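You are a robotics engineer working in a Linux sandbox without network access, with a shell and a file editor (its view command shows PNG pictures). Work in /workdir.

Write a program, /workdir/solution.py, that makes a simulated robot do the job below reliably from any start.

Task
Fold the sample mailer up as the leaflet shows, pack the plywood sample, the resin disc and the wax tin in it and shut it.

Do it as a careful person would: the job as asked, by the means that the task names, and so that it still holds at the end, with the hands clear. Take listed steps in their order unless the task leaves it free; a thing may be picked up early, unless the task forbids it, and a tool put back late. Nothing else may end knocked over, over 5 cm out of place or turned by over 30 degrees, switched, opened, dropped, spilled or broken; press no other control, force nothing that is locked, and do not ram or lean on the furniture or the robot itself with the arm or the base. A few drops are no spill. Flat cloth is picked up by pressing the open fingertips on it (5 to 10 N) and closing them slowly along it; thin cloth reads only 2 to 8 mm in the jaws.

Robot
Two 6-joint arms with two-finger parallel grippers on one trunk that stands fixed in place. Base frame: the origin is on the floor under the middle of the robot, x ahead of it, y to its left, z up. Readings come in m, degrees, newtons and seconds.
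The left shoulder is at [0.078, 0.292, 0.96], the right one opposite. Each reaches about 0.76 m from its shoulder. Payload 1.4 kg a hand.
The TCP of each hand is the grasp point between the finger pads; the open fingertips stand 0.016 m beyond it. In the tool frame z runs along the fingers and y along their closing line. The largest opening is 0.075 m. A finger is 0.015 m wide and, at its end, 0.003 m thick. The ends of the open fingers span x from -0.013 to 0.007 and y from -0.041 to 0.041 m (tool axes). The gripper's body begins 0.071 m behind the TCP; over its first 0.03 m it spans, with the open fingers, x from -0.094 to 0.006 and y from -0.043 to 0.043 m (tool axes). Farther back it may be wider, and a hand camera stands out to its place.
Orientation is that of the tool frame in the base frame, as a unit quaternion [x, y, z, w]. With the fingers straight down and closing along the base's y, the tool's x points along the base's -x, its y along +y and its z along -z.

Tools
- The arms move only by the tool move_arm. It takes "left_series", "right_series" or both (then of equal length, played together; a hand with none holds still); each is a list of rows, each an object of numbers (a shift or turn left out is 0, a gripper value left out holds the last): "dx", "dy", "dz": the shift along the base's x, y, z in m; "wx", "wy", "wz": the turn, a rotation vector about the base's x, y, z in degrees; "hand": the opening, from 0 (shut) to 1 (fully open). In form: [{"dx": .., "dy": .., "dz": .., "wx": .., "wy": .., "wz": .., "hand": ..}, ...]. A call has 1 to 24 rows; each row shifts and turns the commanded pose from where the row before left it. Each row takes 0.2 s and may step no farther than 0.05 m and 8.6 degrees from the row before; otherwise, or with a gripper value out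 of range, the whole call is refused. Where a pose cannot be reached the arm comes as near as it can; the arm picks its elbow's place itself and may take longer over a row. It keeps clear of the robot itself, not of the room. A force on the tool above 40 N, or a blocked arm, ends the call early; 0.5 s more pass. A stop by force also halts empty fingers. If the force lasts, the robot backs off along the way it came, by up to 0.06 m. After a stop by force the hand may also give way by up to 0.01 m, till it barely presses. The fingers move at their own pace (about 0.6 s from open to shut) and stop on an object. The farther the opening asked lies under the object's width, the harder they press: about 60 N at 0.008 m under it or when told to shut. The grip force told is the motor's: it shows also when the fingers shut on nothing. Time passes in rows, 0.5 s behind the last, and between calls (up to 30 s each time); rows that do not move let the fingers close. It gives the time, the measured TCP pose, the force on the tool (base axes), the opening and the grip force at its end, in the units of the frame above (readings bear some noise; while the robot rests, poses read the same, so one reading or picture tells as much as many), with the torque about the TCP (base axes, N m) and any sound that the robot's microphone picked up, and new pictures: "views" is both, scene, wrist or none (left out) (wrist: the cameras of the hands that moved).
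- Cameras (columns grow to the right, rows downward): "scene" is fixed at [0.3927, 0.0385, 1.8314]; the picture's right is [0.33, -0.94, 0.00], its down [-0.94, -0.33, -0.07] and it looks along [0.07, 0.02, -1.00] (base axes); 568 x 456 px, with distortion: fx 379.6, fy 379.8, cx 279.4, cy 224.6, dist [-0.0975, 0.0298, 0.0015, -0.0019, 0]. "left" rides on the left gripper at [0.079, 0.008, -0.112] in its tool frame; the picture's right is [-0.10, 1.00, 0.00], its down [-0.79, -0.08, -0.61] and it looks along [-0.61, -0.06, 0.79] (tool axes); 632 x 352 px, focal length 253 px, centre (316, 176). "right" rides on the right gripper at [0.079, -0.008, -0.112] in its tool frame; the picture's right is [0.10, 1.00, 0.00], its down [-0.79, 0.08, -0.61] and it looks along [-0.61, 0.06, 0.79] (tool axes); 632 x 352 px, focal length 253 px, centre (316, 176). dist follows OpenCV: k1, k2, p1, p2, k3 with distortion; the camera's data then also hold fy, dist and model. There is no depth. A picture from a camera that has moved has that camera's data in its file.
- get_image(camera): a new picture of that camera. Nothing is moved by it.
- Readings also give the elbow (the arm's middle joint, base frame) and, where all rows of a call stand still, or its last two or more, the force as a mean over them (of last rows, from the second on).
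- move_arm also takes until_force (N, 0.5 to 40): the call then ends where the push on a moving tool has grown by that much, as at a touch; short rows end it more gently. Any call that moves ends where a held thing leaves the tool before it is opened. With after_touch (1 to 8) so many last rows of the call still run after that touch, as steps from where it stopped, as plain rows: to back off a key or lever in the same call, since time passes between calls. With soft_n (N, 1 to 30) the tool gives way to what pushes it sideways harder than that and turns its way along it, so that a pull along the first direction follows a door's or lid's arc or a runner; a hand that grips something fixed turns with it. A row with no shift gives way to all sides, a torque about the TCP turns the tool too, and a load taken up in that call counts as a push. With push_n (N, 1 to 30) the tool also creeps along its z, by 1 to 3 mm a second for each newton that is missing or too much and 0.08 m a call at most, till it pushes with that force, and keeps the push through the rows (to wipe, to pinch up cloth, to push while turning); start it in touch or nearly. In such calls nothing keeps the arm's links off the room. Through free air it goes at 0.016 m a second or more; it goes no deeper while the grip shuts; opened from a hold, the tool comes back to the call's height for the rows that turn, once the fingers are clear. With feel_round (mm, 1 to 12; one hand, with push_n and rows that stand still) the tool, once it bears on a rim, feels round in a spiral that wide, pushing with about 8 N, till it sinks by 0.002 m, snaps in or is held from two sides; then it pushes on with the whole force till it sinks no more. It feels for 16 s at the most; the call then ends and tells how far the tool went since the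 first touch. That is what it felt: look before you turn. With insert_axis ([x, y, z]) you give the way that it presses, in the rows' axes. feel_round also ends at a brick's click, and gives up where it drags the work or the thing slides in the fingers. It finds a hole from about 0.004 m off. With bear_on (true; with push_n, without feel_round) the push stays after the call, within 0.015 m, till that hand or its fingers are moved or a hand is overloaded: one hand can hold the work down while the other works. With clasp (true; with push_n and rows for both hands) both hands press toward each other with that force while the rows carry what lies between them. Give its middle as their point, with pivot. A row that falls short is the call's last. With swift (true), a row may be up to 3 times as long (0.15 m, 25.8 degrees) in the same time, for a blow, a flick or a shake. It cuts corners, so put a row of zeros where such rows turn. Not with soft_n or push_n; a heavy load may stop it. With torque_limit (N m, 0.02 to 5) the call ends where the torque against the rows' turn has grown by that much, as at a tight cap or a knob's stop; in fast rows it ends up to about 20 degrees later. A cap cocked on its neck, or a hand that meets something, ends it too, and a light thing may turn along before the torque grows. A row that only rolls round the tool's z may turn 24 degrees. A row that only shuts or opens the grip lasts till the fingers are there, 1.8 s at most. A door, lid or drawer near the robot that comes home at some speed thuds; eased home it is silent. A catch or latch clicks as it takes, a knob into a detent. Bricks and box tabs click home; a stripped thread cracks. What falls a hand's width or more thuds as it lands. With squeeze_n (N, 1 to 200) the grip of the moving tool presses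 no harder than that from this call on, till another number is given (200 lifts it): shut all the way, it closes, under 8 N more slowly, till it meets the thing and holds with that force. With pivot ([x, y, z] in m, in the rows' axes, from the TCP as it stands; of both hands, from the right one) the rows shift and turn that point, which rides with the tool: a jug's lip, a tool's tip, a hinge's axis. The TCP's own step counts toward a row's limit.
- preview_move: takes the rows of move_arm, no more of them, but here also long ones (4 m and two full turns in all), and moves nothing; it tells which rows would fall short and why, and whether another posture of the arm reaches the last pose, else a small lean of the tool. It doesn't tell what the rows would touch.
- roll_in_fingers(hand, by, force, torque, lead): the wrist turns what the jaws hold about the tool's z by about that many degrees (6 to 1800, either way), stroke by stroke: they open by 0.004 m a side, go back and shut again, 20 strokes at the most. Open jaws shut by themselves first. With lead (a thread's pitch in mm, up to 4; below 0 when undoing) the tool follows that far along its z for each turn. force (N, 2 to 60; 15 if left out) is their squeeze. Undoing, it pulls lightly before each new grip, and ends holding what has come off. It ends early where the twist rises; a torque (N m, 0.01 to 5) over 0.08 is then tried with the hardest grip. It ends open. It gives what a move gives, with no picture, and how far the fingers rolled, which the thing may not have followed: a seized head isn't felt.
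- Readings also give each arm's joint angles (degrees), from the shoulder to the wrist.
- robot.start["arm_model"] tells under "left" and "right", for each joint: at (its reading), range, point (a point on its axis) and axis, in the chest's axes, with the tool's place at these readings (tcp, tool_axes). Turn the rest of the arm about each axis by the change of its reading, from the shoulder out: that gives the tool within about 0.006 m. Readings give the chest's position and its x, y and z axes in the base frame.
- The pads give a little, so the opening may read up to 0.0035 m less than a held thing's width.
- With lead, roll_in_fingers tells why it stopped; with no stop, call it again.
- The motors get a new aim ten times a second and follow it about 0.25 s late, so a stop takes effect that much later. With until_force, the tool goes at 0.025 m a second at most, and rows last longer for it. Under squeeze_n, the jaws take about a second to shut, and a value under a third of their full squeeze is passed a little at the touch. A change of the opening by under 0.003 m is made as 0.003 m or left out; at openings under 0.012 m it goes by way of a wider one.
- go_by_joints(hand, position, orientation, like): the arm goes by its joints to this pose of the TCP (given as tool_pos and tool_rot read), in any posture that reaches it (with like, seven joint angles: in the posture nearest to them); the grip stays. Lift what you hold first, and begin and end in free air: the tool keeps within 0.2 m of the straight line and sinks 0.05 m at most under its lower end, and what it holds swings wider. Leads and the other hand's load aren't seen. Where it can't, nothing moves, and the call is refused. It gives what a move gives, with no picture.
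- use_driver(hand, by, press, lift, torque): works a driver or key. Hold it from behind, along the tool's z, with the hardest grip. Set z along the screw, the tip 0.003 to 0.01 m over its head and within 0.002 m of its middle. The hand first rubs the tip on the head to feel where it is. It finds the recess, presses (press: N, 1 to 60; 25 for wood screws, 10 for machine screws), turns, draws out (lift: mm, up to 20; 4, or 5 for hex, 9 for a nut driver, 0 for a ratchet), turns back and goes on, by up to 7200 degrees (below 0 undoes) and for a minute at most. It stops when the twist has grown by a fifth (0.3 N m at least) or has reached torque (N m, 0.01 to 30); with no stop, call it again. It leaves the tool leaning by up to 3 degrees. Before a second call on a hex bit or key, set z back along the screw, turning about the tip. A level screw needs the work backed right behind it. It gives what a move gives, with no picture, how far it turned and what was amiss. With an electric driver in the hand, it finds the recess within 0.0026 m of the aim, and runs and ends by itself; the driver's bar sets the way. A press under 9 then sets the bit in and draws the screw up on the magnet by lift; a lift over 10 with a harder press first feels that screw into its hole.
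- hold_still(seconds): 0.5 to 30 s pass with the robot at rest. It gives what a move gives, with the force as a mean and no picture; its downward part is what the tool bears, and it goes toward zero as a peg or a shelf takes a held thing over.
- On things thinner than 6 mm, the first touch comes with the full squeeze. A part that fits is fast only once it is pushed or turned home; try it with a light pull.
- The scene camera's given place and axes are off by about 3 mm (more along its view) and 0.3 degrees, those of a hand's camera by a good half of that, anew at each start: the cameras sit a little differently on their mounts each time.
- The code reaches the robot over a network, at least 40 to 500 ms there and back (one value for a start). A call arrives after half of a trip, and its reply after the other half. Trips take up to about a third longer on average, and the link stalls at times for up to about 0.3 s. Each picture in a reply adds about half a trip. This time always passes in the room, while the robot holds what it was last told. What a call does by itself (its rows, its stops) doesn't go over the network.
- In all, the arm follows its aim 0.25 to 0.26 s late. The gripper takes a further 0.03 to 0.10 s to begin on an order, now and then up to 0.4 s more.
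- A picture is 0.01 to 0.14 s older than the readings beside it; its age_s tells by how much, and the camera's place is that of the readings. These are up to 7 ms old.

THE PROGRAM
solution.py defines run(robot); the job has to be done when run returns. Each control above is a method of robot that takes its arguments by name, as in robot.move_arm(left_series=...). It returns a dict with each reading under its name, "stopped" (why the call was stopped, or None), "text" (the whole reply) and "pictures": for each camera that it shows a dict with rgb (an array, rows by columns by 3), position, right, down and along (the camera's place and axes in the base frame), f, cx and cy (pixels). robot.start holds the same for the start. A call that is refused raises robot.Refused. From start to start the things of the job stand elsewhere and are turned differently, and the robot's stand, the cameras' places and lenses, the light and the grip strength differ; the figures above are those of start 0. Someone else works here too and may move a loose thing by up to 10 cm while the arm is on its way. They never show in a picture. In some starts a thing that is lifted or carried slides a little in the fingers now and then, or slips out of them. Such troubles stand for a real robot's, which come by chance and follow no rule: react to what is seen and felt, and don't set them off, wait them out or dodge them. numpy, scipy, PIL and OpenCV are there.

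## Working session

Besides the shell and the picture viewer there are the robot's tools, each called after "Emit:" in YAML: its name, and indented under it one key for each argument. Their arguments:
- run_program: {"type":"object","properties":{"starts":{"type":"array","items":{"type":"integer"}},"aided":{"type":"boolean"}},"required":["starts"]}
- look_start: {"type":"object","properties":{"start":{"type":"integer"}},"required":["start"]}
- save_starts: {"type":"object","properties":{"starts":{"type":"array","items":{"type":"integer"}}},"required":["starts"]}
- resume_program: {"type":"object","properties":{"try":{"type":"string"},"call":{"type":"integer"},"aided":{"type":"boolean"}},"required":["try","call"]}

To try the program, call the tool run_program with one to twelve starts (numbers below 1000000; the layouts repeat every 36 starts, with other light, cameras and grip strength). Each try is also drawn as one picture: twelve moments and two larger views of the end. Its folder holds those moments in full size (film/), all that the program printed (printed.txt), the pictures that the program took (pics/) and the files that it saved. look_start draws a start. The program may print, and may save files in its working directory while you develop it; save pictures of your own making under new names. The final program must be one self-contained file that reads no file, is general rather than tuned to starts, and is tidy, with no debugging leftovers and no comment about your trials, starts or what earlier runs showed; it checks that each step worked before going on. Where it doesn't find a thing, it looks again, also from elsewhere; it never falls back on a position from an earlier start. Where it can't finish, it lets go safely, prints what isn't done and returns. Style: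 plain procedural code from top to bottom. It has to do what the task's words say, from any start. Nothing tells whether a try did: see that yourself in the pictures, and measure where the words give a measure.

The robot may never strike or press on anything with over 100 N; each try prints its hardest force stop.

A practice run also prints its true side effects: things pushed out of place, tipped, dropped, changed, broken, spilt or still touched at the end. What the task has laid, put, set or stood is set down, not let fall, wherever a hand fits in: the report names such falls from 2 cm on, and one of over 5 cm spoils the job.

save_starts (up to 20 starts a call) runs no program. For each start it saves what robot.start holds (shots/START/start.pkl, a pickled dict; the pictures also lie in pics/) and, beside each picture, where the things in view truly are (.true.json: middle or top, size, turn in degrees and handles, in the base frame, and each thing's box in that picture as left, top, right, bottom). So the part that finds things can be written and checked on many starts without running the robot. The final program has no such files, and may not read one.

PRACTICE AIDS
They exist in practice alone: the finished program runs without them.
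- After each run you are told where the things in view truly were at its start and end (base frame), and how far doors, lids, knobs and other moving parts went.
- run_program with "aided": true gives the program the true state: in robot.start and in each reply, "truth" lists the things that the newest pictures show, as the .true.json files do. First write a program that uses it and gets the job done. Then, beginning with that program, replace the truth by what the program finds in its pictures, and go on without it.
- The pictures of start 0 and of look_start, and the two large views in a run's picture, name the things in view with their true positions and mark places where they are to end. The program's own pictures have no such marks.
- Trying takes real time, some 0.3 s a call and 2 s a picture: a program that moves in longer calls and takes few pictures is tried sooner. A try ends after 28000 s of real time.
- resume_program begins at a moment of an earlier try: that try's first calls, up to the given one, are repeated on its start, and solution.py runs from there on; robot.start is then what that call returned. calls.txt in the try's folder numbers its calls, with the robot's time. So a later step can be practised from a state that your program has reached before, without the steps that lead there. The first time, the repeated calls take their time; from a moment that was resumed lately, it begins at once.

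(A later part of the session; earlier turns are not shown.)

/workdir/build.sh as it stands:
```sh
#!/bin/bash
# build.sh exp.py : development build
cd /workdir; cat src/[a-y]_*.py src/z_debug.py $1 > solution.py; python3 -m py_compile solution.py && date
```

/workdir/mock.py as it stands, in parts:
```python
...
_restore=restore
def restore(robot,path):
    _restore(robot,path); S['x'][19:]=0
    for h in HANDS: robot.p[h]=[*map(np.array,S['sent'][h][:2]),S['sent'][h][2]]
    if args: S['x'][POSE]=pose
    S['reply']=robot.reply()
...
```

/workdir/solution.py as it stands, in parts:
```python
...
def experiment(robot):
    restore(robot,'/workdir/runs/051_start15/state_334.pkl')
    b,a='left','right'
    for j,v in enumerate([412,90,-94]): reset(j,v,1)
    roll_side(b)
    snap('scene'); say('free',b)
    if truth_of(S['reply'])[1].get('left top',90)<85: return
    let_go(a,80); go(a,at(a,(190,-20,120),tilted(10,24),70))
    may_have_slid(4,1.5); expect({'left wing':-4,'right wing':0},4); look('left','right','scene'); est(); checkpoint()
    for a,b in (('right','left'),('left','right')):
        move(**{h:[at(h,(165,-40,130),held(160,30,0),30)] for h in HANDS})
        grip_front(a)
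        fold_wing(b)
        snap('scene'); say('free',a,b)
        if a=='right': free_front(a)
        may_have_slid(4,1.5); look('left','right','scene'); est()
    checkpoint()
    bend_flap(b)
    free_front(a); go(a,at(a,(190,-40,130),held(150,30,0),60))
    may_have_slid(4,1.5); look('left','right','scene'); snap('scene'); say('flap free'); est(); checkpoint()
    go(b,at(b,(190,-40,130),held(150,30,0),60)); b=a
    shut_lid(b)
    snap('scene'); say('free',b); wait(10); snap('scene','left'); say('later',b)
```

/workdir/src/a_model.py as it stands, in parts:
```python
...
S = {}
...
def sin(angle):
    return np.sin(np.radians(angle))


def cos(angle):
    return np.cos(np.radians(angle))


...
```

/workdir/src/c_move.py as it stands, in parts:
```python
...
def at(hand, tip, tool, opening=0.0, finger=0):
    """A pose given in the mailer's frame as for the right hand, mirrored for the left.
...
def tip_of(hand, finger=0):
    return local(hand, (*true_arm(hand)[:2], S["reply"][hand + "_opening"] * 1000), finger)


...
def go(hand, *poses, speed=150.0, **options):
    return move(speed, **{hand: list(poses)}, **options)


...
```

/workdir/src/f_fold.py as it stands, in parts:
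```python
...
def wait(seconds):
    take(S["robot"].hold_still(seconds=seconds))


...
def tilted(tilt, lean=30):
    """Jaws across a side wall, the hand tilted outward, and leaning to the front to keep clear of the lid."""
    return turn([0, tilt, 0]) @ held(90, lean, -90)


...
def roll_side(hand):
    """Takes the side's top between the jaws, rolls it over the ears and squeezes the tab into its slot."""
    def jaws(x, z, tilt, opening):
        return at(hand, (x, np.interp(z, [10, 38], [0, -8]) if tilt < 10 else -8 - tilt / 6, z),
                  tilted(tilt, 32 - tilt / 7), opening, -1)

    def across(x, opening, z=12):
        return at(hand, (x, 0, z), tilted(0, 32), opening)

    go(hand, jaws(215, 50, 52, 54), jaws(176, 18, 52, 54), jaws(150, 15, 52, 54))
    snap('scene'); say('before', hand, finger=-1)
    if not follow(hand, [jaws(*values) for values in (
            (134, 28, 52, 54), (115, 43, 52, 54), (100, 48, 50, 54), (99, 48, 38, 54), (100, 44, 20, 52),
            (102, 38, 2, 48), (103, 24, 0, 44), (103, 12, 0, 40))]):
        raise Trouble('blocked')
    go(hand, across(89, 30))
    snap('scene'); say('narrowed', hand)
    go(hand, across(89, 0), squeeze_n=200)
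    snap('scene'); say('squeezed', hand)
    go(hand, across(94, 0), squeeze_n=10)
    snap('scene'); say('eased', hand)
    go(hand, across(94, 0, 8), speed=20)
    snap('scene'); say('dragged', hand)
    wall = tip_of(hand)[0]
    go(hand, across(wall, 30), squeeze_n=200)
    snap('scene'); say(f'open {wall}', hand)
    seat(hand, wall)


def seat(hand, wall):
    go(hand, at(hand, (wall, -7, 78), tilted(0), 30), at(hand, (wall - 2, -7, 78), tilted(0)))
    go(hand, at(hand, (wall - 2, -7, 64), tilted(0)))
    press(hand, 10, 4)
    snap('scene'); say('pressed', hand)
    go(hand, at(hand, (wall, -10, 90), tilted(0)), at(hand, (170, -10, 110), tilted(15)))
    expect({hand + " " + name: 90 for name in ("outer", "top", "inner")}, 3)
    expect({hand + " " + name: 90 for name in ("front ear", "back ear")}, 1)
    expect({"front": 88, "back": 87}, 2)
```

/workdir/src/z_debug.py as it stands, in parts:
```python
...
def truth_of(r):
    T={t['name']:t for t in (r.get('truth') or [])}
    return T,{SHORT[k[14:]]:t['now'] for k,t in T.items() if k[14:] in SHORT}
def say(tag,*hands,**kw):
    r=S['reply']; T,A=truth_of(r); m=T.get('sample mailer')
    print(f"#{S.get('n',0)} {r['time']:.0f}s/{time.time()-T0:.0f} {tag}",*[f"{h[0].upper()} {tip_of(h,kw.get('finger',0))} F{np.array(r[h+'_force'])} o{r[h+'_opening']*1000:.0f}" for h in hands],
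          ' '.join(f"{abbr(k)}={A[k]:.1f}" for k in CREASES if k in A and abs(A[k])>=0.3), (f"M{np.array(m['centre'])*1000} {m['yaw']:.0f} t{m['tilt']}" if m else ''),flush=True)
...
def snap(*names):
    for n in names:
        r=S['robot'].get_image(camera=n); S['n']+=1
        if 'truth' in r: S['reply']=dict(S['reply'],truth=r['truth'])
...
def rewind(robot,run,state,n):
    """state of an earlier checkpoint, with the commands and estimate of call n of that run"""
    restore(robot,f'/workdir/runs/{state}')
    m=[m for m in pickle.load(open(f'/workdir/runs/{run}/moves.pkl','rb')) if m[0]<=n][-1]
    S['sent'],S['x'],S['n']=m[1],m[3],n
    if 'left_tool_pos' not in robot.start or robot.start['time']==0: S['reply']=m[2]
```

Emit:
resume_program:
  try: "051_start15"
  call: 334
  aided: true

```text
start 15: the program ran to its end; ended at 442 s after 34 calls; force stops 0; side effects: sample box is still touched; picture: runs/054_start15/film.png
truly, at the start (base frame, m): sample mailer middle [0.393, 0.075, 0.741], turned -89.0 degrees; plywood sample middle [0.452, -0.227, 0.749], turned -45.0 degrees; sample mailer inside top [0.397, 0.075, 0.743], turned -89.0 degrees; resin disc middle [0.531, -0.104, 0.748], turned 92.0 degrees; wax tin middle [0.273, 0.337, 0.749], turned 83.0 degrees; sample mailer right front ear middle [0.32, -0.041, 0.741], turned to -0.0 degrees (shut 90.0, open 0.0); sample mailer left front ear middle [0.318, 0.189, 0.741], turned to -0.0 degrees (shut 90.0, open 0.0); sample mailer left outer wall middle [0.392, 0.202, 0.741], turned to -0.0 degrees (shut 90.0, open 0.0); sample mailer right outer wall middle [0.394, -0.053, 0.741], turned to -0.0 degrees (shut 90.0, open 0.0); sample mailer right wall top middle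 [0.395, -0.085, 0.741], turned to -0.0 degrees (shut 90.0, open 0.0); sample mailer left wall top middle [0.392, 0.235, 0.741], turned to -0.0 degrees (shut 90.0, open 0.0); sample mailer right inner wall middle [0.395, -0.116, 0.741], turned to -0.0 degrees (shut 90.0, open 0.0); sample mailer front wall middle [0.318, 0.074, 0.741], turned to 0.0 degrees (shut 90.0, open 0.0); sample mailer left inner wall middle [0.391, 0.266, 0.741], turned to -0.0 degrees (shut 90.0, open 0.0); sample mailer left back ear middle [0.466, 0.191, 0.741], turned to 0.0 degrees (shut 90.0, open 0.0); sample mailer back wall middle [0.469, 0.076, 0.741], turned to -0.0 degrees (shut 90.0, open 0.0)
truly, at the end (base frame, m): sample mailer middle [0.413, 0.09, 0.741], turned -94.0 degrees; plywood sample middle [0.452, -0.227, 0.749], turned -45.0 degrees; sample mailer inside top [0.417, 0.09, 0.743], turned -94.0 degrees; resin disc middle [0.531, -0.104, 0.748], turned 92.0 degrees; wax tin middle [0.273, 0.337, 0.749], turned 83.0 degrees; sample mailer right inner wall middle [0.406, -0.001, 0.771], turned to 84.5 degrees (shut 90.0, open 0.0); sample mailer right front ear middle [0.379, -0.003, 0.769], turned to 89.4 degrees (shut 90.0, open 0.0); sample mailer right outer wall middle [0.406, -0.008, 0.771], turned to 89.5 degrees (shut 90.0, open 0.0); sample mailer right back ear middle [0.433, -0.007, 0.77], turned to 89.4 degrees (shut 90.0, open 0.0); sample mailer right wall top middle [0.406, -0.005, 0.799], turned to 94.8 degrees (shut 90.0, open 0.0); sample mailer front wall middle [0.366, 0.094, 0.77], turned to 88.5 degrees (shut 90.0, open 0.0); sample mailer back wall middle [0.46, 0.087, 0.771], turned to 88.3 degrees (shut 90.0, open 0.0); sample mailer left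 lid wing middle [0.473, 0.194, 0.844], turned to -3.8 degrees (shut 90.0, open 0.0); sample mailer left wall top middle [0.42, 0.185, 0.801], turned to 69.5 degrees (shut 90.0, open 0.0); sample mailer lid middle [0.464, 0.086, 0.844], turned to -1.2 degrees (shut 90.0, open 0.0); sample mailer right lid wing middle [0.455, -0.021, 0.844], turned to 0.1 degrees (shut 90.0, open 0.0)
truly, parts that move: sample mailer right front ear turns from 90 (shut) to 0 (open) degrees: -0 at the start, -0 to 89.4 on the way, 89.4 at the end; sample mailer left front ear turns from 90 (shut) to 0 (open) degrees: -0 at the start, -0 to 90.1 on the way, 89.4 at the end; sample mailer left outer wall turns from 90 (shut) to 0 (open) degrees: -0 at the start, -0 to 90.4 on the way, 89.8 at the end; sample mailer right outer wall turns from 90 (shut) to 0 (open) degrees: -0 at the start, -0 to 89.5 on the way, 89.5 at the end; sample mailer right wall top turns from 90 (shut) to 0 (open) degrees: -0 at the start, -0 to 94.8 on the way, 94.8 at the end; sample mailer left wall top turns from 90 (shut) to 0 (open) degrees: -0 at the start, -0 to 107.3 on the way, 69.5 at the end; sample mailer right inner wall turns from 90 (shut) to 0 (open) degrees: -0 at the start, -0 to 84.5 on the way, 84.5 at the end; sample mailer front wall turns from 90 (shut) to 0 (open) degrees: 0 at the start, 0 to 88.5 on the way, 88.5 at the end
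.9 -5.1  2.8] L [ 79.3 -14.6  64.8] F[ 2.2  3.2 -0.5] o54 front=88.5 LFE=90.0 LBE=90.0 LO=90.4 LT=78.6 LI=3.8 RFE=89.4 RBE=89.4 RO=89.5 RT=94.8 RI=84.5 M[412.  90. 741.] -94 t0
#346 423s/21 miss [ 0.9  2.  -1.7] lead [ 1.  -6.2  2.5] L [ 73.7 -12.1  54.6] F[0.2 1.9 0.7] o54 front=88.5 LFE=89.8 LBE=89.8 LO=90.3 LT=89.2 LI=4.2 RFE=89.4 RBE=89.4 RO=89.5 RT=94.8 RI=84.5 M[412.  90. 741.] -94 t0
#348 424s/24 miss [-0.1  4.2 -2.3] lead [ 1.7 -4.6  1.1] L [73.8 -7.6 41.1] F[1.6 0.6 1.1] o48 front=88.5 LFE=90.0 LBE=90.0 LO=90.4 LT=100.0 LI=20.4 RFE=89.4 RBE=89.4 RO=89.5 RT=94.8 RI=84.5 M[412.  90. 741.] -94 t0
#350 426s/28 miss [-1.6  3.3 -0.9] lead [ 1.7 -1.3 -0.7] L [77.6 -2.1 25. ] F[-2.8  0.5  2.9] o44 front=88.5 back=88.2 LFE=90.0 LBE=90.0 LO=90.4 LT=99.8 LI=39.1 RFE=89.4 RBE=89.4 RO=89.5 RT=94.8 RI=84.5 M[412.  90. 741.] -94 t0
#352 428s/31 miss [-1.6  1.2  0.3] lead [ 0.3  1.4 -1.5] L [81.8  1.1 11.8] F[-1.9 -1.1  2.7] o40 front=88.5 back=88.2 LFE=89.9 LBE=89.9 LO=90.4 LT=99.7 LI=51.2 RFE=89.4 RBE=89.4 RO=89.5 RT=94.8 RI=84.5 M[412.  90. 741.] -94 t0
   !! 353 ['stopped in row 1 (left hand): the held thing left the tool; the commanded pose is now the measured one']
#354 430s/36 narrowed L [84.5  1.4 12. ] F[ 0.3 -1.2  0. ] o30 front=88.5 back=88.2 LFE=89.7 LBE=89.7 LO=90.3 LT=99.4 LI=58.7 RFE=89.4 RBE=89.4 RO=89.5 RT=94.8 RI=84.5 M[412.  91. 741.] -94 t0
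#356 432s/39 squeezed L [91.4  2.  12.4] F[0.4 1.9 1.2] o9 front=88.5 back=88.2 LFE=89.8 LBE=89.8 LO=90.4 LT=69.2 LI=110.9 RFE=89.4 RBE=89.4 RO=89.5 RT=94.8 RI=84.5 M[413.  90. 742.] -94 t0
#358 433s/42 eased L [94.2  2.5 12.8] F[ 2.4 -1.9  0.2] o9 front=88.5 LFE=89.5 LBE=89.5 LO=90.0 LT=69.1 LI=111.0 RFE=89.4 RBE=89.4 RO=89.5 RT=94.8 RI=84.5 M[413.  90. 742.] -94 t0
#360 434s/45 dragged L [94.5  2.1 11.5] F[-6.3  1.5 11.5] o9 front=88.5 back=88.2 LFE=89.5 LBE=89.5 LO=90.0 LT=69.2 LI=110.9 RFE=89.4 RBE=89.4 RO=89.5 RT=94.8 RI=84.5 M[413.  90. 741.] -94 t0
#362 436s/48 open 94.54461283711632 L [95.   1.4 11.9] F[ 0.9 -0.2 -0.9] o30 front=88.5 LFE=89.4 LBE=89.4 LO=89.8 LT=69.5 LI=109.1 RFE=89.4 RBE=89.4 RO=89.5 RT=94.8 RI=84.5 M[413.  90. 741.] -94 t0
#366 440s/54 pressed L [94.8 -5.8 66.3] F[-3.7  2.2 10.5] o0 front=88.5 LFE=89.4 LBE=89.4 LW=-3.8 LO=89.8 LT=69.6 LI=108.9 RFE=89.4 RBE=89.4 RO=89.5 RT=94.8 RI=84.5 M[413.  90. 741.] -94 t0
#368 442s/57 free L [172.9 -10.6 110.6] F[-1.2  0.  -1.5] o0 front=88.5 back=88.3 lid=-1.2 LW=-3.8 LT=69.5 RFE=89.4 RBE=89.4 RO=89.5 RT=94.8 RI=84.5 M[413.  90. 741.] -94 t0
```

```bash
cd /workdir && cat >> src/z_debug.py <<'E'
def tab(hand,tag):
    snap('scene'); A=truth_of(S['reply'])[1]; o,t,i=[A.get(hand+' '+k,np.nan) for k in('outer','top','inner')]; r=S['reply']
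    print(f"#{S['n']} {tag} O={o:.1f} T={t:.1f} I={i:.1f} tab x={98.2+58*cos(o)+6.9*cos(o+t)+59.2*cos(o+t+i):.2f} z={1.3+58*sin(o)+6.9*sin(o+t)+59.2*sin(o+t+i):.2f} open {r[hand+'_opening']*1000:.1f} grip {r[hand+'_grip_force']:.0f} F{np.array(r[hand+'_force'])} tip {tip_of(hand)}",flush=True)
E
cp exp.py exp_close.py; cat > exp.py <<'E'


def experiment(robot):
    rewind(robot,'054_start15','051_start15/state_334.pkl',362); S['talk']=0
    b,a='left','right'
    tab(b,'start'); n=S['clicks']
    P=lambda o,z=12,t=0: at(b,(94.5,0,z),tilted(t,32),o)
    for f in (4,7,10,13,16,19,22,26,30,36,44):
        go(b,P(0),squeeze_n=f); wait(0.5); tab(b,f'squeeze {f}')
        if S['clicks']>n: return
    for f in (20,10,6,4,2,1):
        go(b,P(0),squeeze_n=f); wait(0.5); tab(b,f'squeeze {f}')
        if S['clicks']>n: return
    go(b,P(15),squeeze_n=200); tab(b,'open 15')
    for t in (-4,-7,-9,-11,-13,-15,-18):
        go(b,P(15,12,t)); tab(b,f'twist {t}')
        if S['clicks']>n: return
E
./build.sh exp.py
```

```text
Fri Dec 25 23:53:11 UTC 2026
```

Emit:
resume_program:
  try: "054_start15"
  call: 362
  aided: true

```text
start 15: the program ran to its end; ended at 484 s after 56 calls; force stops 0; side effects: sample box is still touched; sample box left side is still touched; sample box right inner is still touched; picture: runs/055_start15/film.png
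truly, at the start (base frame, m): sample mailer middle [0.393, 0.075, 0.741], turned -89.0 degrees; plywood sample middle [0.452, -0.227, 0.749], turned -45.0 degrees; sample mailer inside top [0.397, 0.075, 0.743], turned -89.0 degrees; resin disc middle [0.531, -0.104, 0.748], turned 92.0 degrees; wax tin middle [0.273, 0.337, 0.749], turned 83.0 degrees; sample mailer right front ear middle [0.32, -0.041, 0.741], turned to -0.0 degrees (shut 90.0, open 0.0); sample mailer left front ear middle [0.318, 0.189, 0.741], turned to -0.0 degrees (shut 90.0, open 0.0); sample mailer left outer wall middle [0.392, 0.202, 0.741], turned to -0.0 degrees (shut 90.0, open 0.0); sample mailer right outer wall middle [0.394, -0.053, 0.741], turned to -0.0 degrees (shut 90.0, open 0.0); sample mailer right wall top middle [0.395, -0.085, 0.741], turned to -0.0 degrees (shut 90.0, open 0.0); sample mailer left wall top middle [0.392, 0.235, 0.741], turned to -0.0 degrees (shut 90.0, open 0.0); sample mailer right inner wall middle [0.395, -0.116, 0.741], turned to -0.0 degrees (shut 90.0, open 0.0); sample mailer front wall middle [0.318, 0.074, 0.741], turned to 0.0 degrees (shut 90.0, open 0.0); sample mailer left inner wall middle [0.391, 0.266, 0.741], turned to -0.0 degrees (shut 90.0, open 0.0); sample mailer left back ear middle [0.466, 0.191, 0.741], turned to 0.0 degrees (shut 90.0, open 0.0); sample mailer back wall middle [0.469, 0.076, 0.741], turned to -0.0 degrees (shut 90.0, open 0.0)
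truly, at the end (base frame, m): sample mailer middle [0.413, 0.091, 0.741], turned -94.0 degrees; plywood sample middle [0.452, -0.227, 0.749], turned -45.0 degrees; sample mailer inside top [0.417, 0.091, 0.743], turned -94.0 degrees; resin disc middle [0.531, -0.104, 0.748], turned 92.0 degrees; wax tin middle [0.273, 0.337, 0.749], turned 83.0 degrees; sample mailer left outer wall middle [0.421, 0.19, 0.771], turned to 89.6 degrees (shut 90.0, open 0.0); sample mailer left inner wall middle [0.42, 0.183, 0.772], turned to 97.6 degrees (shut 90.0, open 0.0); sample mailer left front ear middle [0.394, 0.188, 0.769], turned to 89.4 degrees (shut 90.0, open 0.0); sample mailer left back ear middle [0.448, 0.184, 0.769], turned to 89.4 degrees (shut 90.0, open 0.0); sample mailer left wall top middle [0.421, 0.186, 0.8], turned to 81.6 degrees (shut 90.0, open 0.0); sample mailer right inner wall middle [0.406, 0.0, 0.771], turned to 84.5 degrees (shut 90.0, open 0.0); sample mailer right front ear middle [0.379, -0.001, 0.769], turned to 89.4 degrees (shut 90.0, open 0.0); sample mailer right outer wall middle [0.406, -0.007, 0.771], turned to 89.5 degrees (shut 90.0, open 0.0); sample mailer right back ear middle [0.433, -0.006, 0.769], turned to 89.4 degrees (shut 90.0, open 0.0); sample mailer right wall top middle [0.406, -0.004, 0.799], turned to 94.8 degrees (shut 90.0, open 0.0); sample mailer front wall middle [0.367, 0.095, 0.77], turned to 89.0 degrees (shut 90.0, open 0.0)
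truly, parts that move: sample mailer right front ear turns from 90 (shut) to 0 (open) degrees: -0 at the start, -0 to 89.4 on the way, 89.4 at the end; sample mailer left front ear turns from 90 (shut) to 0 (open) degrees: -0 at the start, -0 to 90.1 on the way, 89.4 at the end; sample mailer left outer wall turns from 90 (shut) to 0 (open) degrees: -0 at the start, -0 to 90.4 on the way, 89.6 at the end; sample mailer right outer wall turns from 90 (shut) to 0 (open) degrees: -0 at the start, -0 to 89.5 on the way, 89.5 at the end; sample mailer right wall top turns from 90 (shut) to 0 (open) degrees: -0 at the start, -0 to 94.8 on the way, 94.8 at the end; sample mailer left wall top turns from 90 (shut) to 0 (open) degrees: -0 at the start, -0 to 107.3 on the way, 81.6 at the end; sample mailer right inner wall turns from 90 (shut) to 0 (open) degrees: -0 at the start, -0 to 84.5 on the way, 84.5 at the end; sample mailer front wall turns from 90 (shut) to 0 (open) degrees: 0 at the start, 0 to 89 on the way, 89 at the end
#363 start O=89.8 T=69.5 I=109.1 tab x=90.29 z=2.56 open 29.9 grip 0 F[ 0.8 -1.3 -0.9] tip [94.9  1.3 11.8]
#366 squeeze 4 O=90.0 T=70.1 I=109.9 tab x=91.71 z=2.45 open 9.4 grip 7 F[ 1.6 -0.2  0. ] tip [94.5  1.9 12.2]
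#369 squeeze 7 O=90.0 T=70.2 I=109.9 tab x=91.81 z=2.44 open 9.4 grip 7 F[ 1.2 -0.8 -0.3] tip [94.5  1.9 12.2]
#372 squeeze 10 O=90.0 T=70.3 I=109.8 tab x=91.81 z=2.43 open 9.4 grip 7 F[ 2.  -0.7  0.4] tip [94.5  1.9 12.2]
#375 squeeze 13 O=90.0 T=70.5 I=109.6 tab x=91.80 z=2.40 open 9.0 grip 10 F[ 2.2 -1.3  1.3] tip [94.9  1.9 12.3]
#378 squeeze 16 O=90.0 T=70.5 I=109.6 tab x=91.80 z=2.40 open 9.0 grip 17 F[-0.1 -1.4 -0.3] tip [95.   2.2 12.7]
#381 squeeze 19 O=90.0 T=70.5 I=109.6 tab x=91.80 z=2.40 open 9.0 grip 17 F[ 0.   0.  -0.9] tip [95.   2.2 12.7]
#384 squeeze 22 O=90.0 T=70.5 I=109.6 tab x=91.80 z=2.40 open 8.6 grip 23 F[-1.2  1.8  0.1] tip [93.9  2.1 12.4]
#387 squeeze 26 O=90.0 T=70.5 I=109.6 tab x=91.80 z=2.40 open 8.6 grip 23 F[-0.2  0.7  0.9] tip [93.9  2.1 12.4]
#390 squeeze 30 O=90.0 T=70.5 I=109.6 tab x=91.80 z=2.40 open 8.6 grip 28 F[0.3 0.1 0.9] tip [94.1  2.3 12.7]
#393 squeeze 36 O=90.0 T=70.5 I=109.6 tab x=91.80 z=2.40 open 8.6 grip 35 F[-0.8 -0.2  0.2] tip [94.5  2.4 12.5]
#396 squeeze 44 O=90.0 T=70.5 I=109.6 tab x=91.80 z=2.40 open 8.6 grip 35 F[0.2 0.  0.4] tip [94.5  2.4 12.5]
#399 squeeze 20 O=90.0 T=70.6 I=109.5 tab x=91.80 z=2.39 open 9.0 grip 20 F[ 1.6 -1.7  0.4] tip [94.5  2.5 12.5]
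#402 squeeze 10 O=90.0 T=70.8 I=109.3 tab x=91.79 z=2.37 open 9.0 grip 13 F[-1.7  0.5  0.2] tip [94.5  2.3 12.4]
#405 squeeze 6 O=89.9 T=71.0 I=109.1 tab x=91.78 z=2.36 open 9.4 grip 7 F[ 1.3 -0.6 -0.3] tip [94.2  2.5 12.4]
#408 squeeze 4 O=89.9 T=71.0 I=109.1 tab x=91.78 z=2.36 open 9.4 grip 8 F[0.6 0.1 0.6] tip [94.2  2.5 12.5]
#411 squeeze 2 O=89.9 T=71.2 I=108.9 tab x=91.77 z=2.33 open 9.4 grip 6 F[-2.   0.1  0.2] tip [95.4  2.8 12.3]
#414 squeeze 1 O=89.9 T=72.8 I=107.4 tab x=91.82 z=2.15 open 9.4 grip 6 F[-0.6  1.3  1.1] tip [94.2  2.  12.3]
   !! 415 ['heard: click']
#416 open 15 O=89.6 T=81.6 I=97.6 tab x=90.55 z=1.17 open 15.1 grip 0 F[ 1.3  0.5 -0.8] tip [95.1  1.2 12.1]
#418 twist -4 O=89.6 T=81.6 I=97.6 tab x=90.55 z=1.17 open 15.1 grip 0 F[-3.4  2.6  1.4] tip [94.4  1.1 12.1]
```

```bash
cd /workdir
python3 - <<'E'
p='src/f_fold.py'; s=open(p).read()
a=s.index("    go(hand, across(94, 0), squeeze_n=10)"); b=s.index("def seat")
s=s[:a]+'''    seat(hand)


'''+s[b:]
s=s.replace('''def seat(hand, wall):
''','''def seat(hand):
    def across(x, opening, z=12):
        return at(hand, (x, 0, z), tilted(0, 32), opening)

    clicks = S["clicks"]
    go(hand, across(94, 0))
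    wall = tip_of(hand)[0]
    for _ in range(4):
        go(hand, across(wall, 18), across(wall, 18, 26))
        go(hand, across(wall, 0, 26), squeeze_n=2)
        tab(hand, 'light')
        go(hand, across(wall, 0, 11), speed=15)
        tab(hand, 'dragged')
        go(hand, across(wall, 18))
        tab(hand, 'open')
        if S["clicks"] > clicks:
            break
    go(hand, across(wall, 30), squeeze_n=200)
''')
open(p,'w').write(s)
s=open('exp_close.py').read()
a=s.index("    restore("); b=s.index("    snap('scene'); say('free',b)")
s=s[:a]+"    rewind(robot,'054_start15','051_start15/state_334.pkl',356); S['talk']=0\n    b,a='left','right'\n    seat(b)\n"+s[b:]
open('exp.py','w').write(s)
E
./build.sh exp.py; sed -n '/^def seat/,$p' src/f_fold.py; cat exp.py
```

```text
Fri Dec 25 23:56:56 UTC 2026
def seat(hand):
    def across(x, opening, z=12):
        return at(hand, (x, 0, z), tilted(0, 32), opening)

    clicks = S["clicks"]
    go(hand, across(94, 0))
    wall = tip_of(hand)[0]
    for _ in range(4):
        go(hand, across(wall, 18), across(wall, 18, 26))
        go(hand, across(wall, 0, 26), squeeze_n=2)
        tab(hand, 'light')
        go(hand, across(wall, 0, 11), speed=15)
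        tab(hand, 'dragged')
        go(hand, across(wall, 18))
        tab(hand, 'open')
        if S["clicks"] > clicks:
            break
    go(hand, across(wall, 30), squeeze_n=200)
    go(hand, at(hand, (wall, -7, 78), tilted(0), 30), at(hand, (wall - 2, -7, 78), tilted(0)))
    go(hand, at(hand, (wall - 2, -7, 64), tilted(0)))
    press(hand, 10, 4)
    snap('scene'); say('pressed', hand)
    go(hand, at(hand, (wall, -10, 90), tilted(0)), at(hand, (170, -10, 110), tilted(15)))
    expect({hand + " " + name: 90 for name in ("outer", "top", "inner")}, 3)
    expect({hand + " " + name: 90 for name in ("front ear", "back ear")}, 1)
    expect({"front": 88, "back": 87}, 2)


def experiment(robot):
    rewind(robot,'054_start15','051_start15/state_334.pkl',356); S['talk']=0
    b,a='left','right'
    seat(b)
    snap('scene'); say('free',b)
    if truth_of(S['reply'])[1].get('left top',90)<85: return
    let_go(a,80); go(a,at(a,(190,-20,120),tilted(10,24),70))
    may_have_slid(4,1.5); expect({'left wing':-4,'right wing':0},4); look('left','right','scene'); est(); checkpoint()
    for a,b in (('right','left'),('left','right')):
        move(**{h:[at(h,(165,-40,130),held(160,30,0),30)] for h in HANDS})
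        grip_front(a)
        fold_wing(b)
        snap('scene'); say('free',a,b)
        if a=='right': free_front(a)
        may_have_slid(4,1.5); look('left','right','scene'); est()
    checkpoint()
    bend_flap(b)
    free_front(a); go(a,at(a,(190,-40,130),held(150,30,0),60))
    may_have_slid(4,1.5); look('left','right','scene'); snap('scene'); say('flap free'); est(); checkpoint()
    go(b,at(b,(190,-40,130),held(150,30,0),60)); b=a
    shut_lid(b)
    snap('scene'); say('free',b); wait(10); snap('scene','left'); say('later',b)
```

Emit:
resume_program:
  try: "054_start15"
  call: 356
  aided: true

```text
start 15: the program ran to its end; ended at 580 s after 132 calls; force stops 0; side effects: sample box lid is still touched; picture: runs/056_start15/film.png
truly, at the start (base frame, m): sample mailer middle [0.393, 0.075, 0.741], turned -89.0 degrees; plywood sample middle [0.452, -0.227, 0.749], turned -45.0 degrees; sample mailer inside top [0.397, 0.075, 0.743], turned -89.0 degrees; resin disc middle [0.531, -0.104, 0.748], turned 92.0 degrees; wax tin middle [0.273, 0.337, 0.749], turned 83.0 degrees; sample mailer right front ear middle [0.32, -0.041, 0.741], turned to -0.0 degrees (shut 90.0, open 0.0); sample mailer left front ear middle [0.318, 0.189, 0.741], turned to -0.0 degrees (shut 90.0, open 0.0); sample mailer left outer wall middle [0.392, 0.202, 0.741], turned to -0.0 degrees (shut 90.0, open 0.0); sample mailer right outer wall middle [0.394, -0.053, 0.741], turned to -0.0 degrees (shut 90.0, open 0.0); sample mailer right wall top middle [0.395, -0.085, 0.741], turned to -0.0 degrees (shut 90.0, open 0.0); sample mailer left wall top middle [0.392, 0.235, 0.741], turned to -0.0 degrees (shut 90.0, open 0.0); sample mailer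 right inner wall middle [0.395, -0.116, 0.741], turned to -0.0 degrees (shut 90.0, open 0.0); sample mailer front wall middle [0.318, 0.074, 0.741], turned to 0.0 degrees (shut 90.0, open 0.0); sample mailer left inner wall middle [0.391, 0.266, 0.741], turned to -0.0 degrees (shut 90.0, open 0.0); sample mailer left back ear middle [0.466, 0.191, 0.741], turned to 0.0 degrees (shut 90.0, open 0.0); sample mailer back wall middle [0.469, 0.076, 0.741], turned to -0.0 degrees (shut 90.0, open 0.0)
truly, at the end (base frame, m): sample mailer middle [0.43, 0.088, 0.742], turned -100.0 degrees; plywood sample middle [0.452, -0.227, 0.749], turned -45.0 degrees; resin disc middle [0.531, -0.104, 0.748], turned 92.0 degrees; wax tin middle [0.273, 0.337, 0.749], turned 83.0 degrees; sample mailer tuck flap middle [0.376, 0.097, 0.849], turned to 34.7 degrees (shut 90.0, open 0.0); sample mailer lid middle [0.438, 0.086, 0.824], turned to 55.3 degrees (shut 90.0, open 0.0); sample mailer front wall middle [0.384, 0.096, 0.77], turned to 90.6 degrees (shut 90.0, open 0.0); sample mailer right lid wing middle [0.412, 0.005, 0.807], turned to 97.7 degrees (shut 90.0, open 0.0); sample mailer right wall top middle [0.413, -0.006, 0.799], turned to 94.9 degrees (shut 90.0, open 0.0); sample mailer left inner wall middle [0.445, 0.178, 0.771], turned to 84.5 degrees (shut 90.0, open 0.0); sample mailer back wall middle [0.475, 0.08, 0.771], turned to 91.0 degrees (shut 90.0, open 0.0); sample mailer right outer wall middle [0.413, -0.009, 0.771], turned to 89.6 degrees (shut 90.0, open 0.0); leaflet middle [0.795, 0.108, 0.873], turned -79.0 degrees
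truly, parts that move: sample mailer right front ear turns from 90 (shut) to 0 (open) degrees: -0 at the start, -0 to 89.4 on the way, 89.4 at the end; sample mailer left front ear turns from 90 (shut) to 0 (open) degrees: -0 at the start, -0 to 90.1 on the way, 89.4 at the end; sample mailer left outer wall turns from 90 (shut) to 0 (open) degrees: -0 at the start, -0 to 90.4 on the way, 89.6 at the end; sample mailer right outer wall turns from 90 (shut) to 0 (open) degrees: -0 at the start, -0 to 89.6 on the way, 89.6 at the end; sample mailer right wall top turns from 90 (shut) to 0 (open) degrees: -0 at the start, -0 to 94.9 on the way, 94.9 at the end; sample mailer left wall top turns from 90 (shut) to 0 (open) degrees: -0 at the start, -0 to 107.3 on the way, 94.8 at the end; sample mailer right inner wall turns from 90 (shut) to 0 (open) degrees: -0 at the start, -0 to 84.5 on the way, 84.4 at the end; sample mailer front wall turns from 90 (shut) to 0 (open) degrees: 0 at the start, 0 to 91 on the way, 90.6 at the end
=97.0 LO=89.6 LT=94.8 LI=84.5 RW=97.8 RO=89.6 RT=94.9 M[410.  91. 741.] -95 t0
#462 549s/277 (15, 122, -10, 24, 3) L [  7.3  -0.1 133.3] F[-6.6  1.4  7.5] o24 front=90.2 back=91.3 lid=27.0 flap=74.9 LFE=89.4 LW=97.0 LO=89.6 LT=94.8 LI=84.5 RW=97.8 RO=89.6 RT=94.9 M[410.  91. 741.] -95 t0
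#464 550s/279 (25, 122, -3, 24, 4) L [  7.  -11.5 120. ] F[ 1.6 -3.5  3.8] o24 front=90.2 back=91.3 lid=44.0 flap=63.1 LFE=89.4 LW=97.0 LO=89.6 LT=94.8 LI=84.5 RW=97.8 RT=94.9 RI=84.4 M[420.  90. 741.] -96 t0
#466 552s/283 (35, 122, 7, 24, 4) L [  6.7 -10.9 109.5] F[ 4.3 -2.4  1.5] o24 front=90.2 back=91.3 lid=54.4 flap=58.7 LFE=89.4 LW=97.0 LO=89.6 LT=94.8 LI=84.5 RW=97.8 RT=94.9 RI=84.4 M[428.  88. 741.] -99 t0
#468 553s/286 (45, 122, 17, 24, 4) L [  6.4 -17.5  99.8] F[ 0.6 -1.9  1.9] o24 front=90.2 back=91.3 lid=61.9 flap=57.4 LFE=89.4 LW=97.0 LO=89.6 LT=94.8 LI=84.5 RW=97.8 RT=94.9 RI=84.4 M[428.  88. 741.] -99 t0
#470 555s/288 (55, 122, 26, 24, 4) L [  6.6 -21.8  88.5] F[ 2.  -1.1  2.5] o24 front=90.2 back=91.3 lid=70.2 flap=55.3 LFE=89.4 LW=97.0 LO=89.6 LT=94.8 LI=84.5 RW=97.8 RT=94.9 RI=84.4 M[429.  88. 741.] -99 t0
#472 556s/291 (64, 120, 30, 24, 4) L [  6.  -24.1  77.5] F[ 1.2 -0.9  2.5] o24 front=90.2 back=91.3 lid=77.3 flap=53.3 LFE=89.4 LW=97.0 LO=89.6 LT=94.8 LI=84.5 RW=97.8 RT=94.9 RI=84.4 M[430.  88. 741.] -99 t0
#474 558s/294 (72, 115, 30, 26, 4) L [  5.8 -25.8  69.3] F[-0.2  0.3  2. ] o27 front=90.2 back=91.3 lid=81.6 flap=51.6 LFE=89.4 LW=97.0 LO=89.6 LT=94.8 LI=84.5 RW=97.8 RT=94.9 RI=84.4 M[430.  88. 742.] -99 t0
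#476 560s/298 in L [  6.1 -33.3  76.9] F[-3.6  1.1  0.9] o35 front=90.2 back=91.3 lid=80.1 flap=44.1 LFE=89.4 LW=97.0 LO=89.6 LT=94.8 LI=84.5 RW=97.8 RT=94.9 RI=84.4 M[430.  88. 743.] -99 t2
#478 561s/301 down L [  6.8 -32.   68.5] F[ 0.9 -0.6  9.8] o35 front=90.2 back=91.3 lid=86.1 flap=37.1 LFE=89.4 LW=97.0 LO=89.6 LT=94.8 LI=84.5 RW=97.8 RT=94.9 RI=84.4 M[430.  88. 742.] -99 t0
#483 568s/312 pressed L [  6.8 -31.9  67.3] F[ 0.8 -0.2 12.9] o35 front=91.0 back=91.3 lid=86.6 flap=33.7 LFE=89.4 LW=97.0 LO=89.6 LT=94.8 LI=84.5 RW=97.8 RT=94.9 RI=84.4 M[430.  88. 741.] -99 t0
#485 569s/315 free L [  6.4 -38.7 118.8] F[ 4.7 -2.6 -0.8] o60 front=90.9 back=91.2 lid=55.3 flap=34.6 LFE=89.4 LW=96.9 LO=89.6 LT=94.8 LI=84.5 RW=97.7 RT=94.9 RI=84.4 M[430.  88. 742.] -100 t0
#488 580s/332 later L [  6.1 -38.6 119. ] F[0.7 0.3 0. ] o60 front=90.6 back=91.0 lid=55.3 flap=34.7 LFE=89.4 LW=96.9 LT=94.8 LI=84.5 RW=97.7 RO=89.6 RT=94.9 M[430.  88. 742.] -100 t0
```

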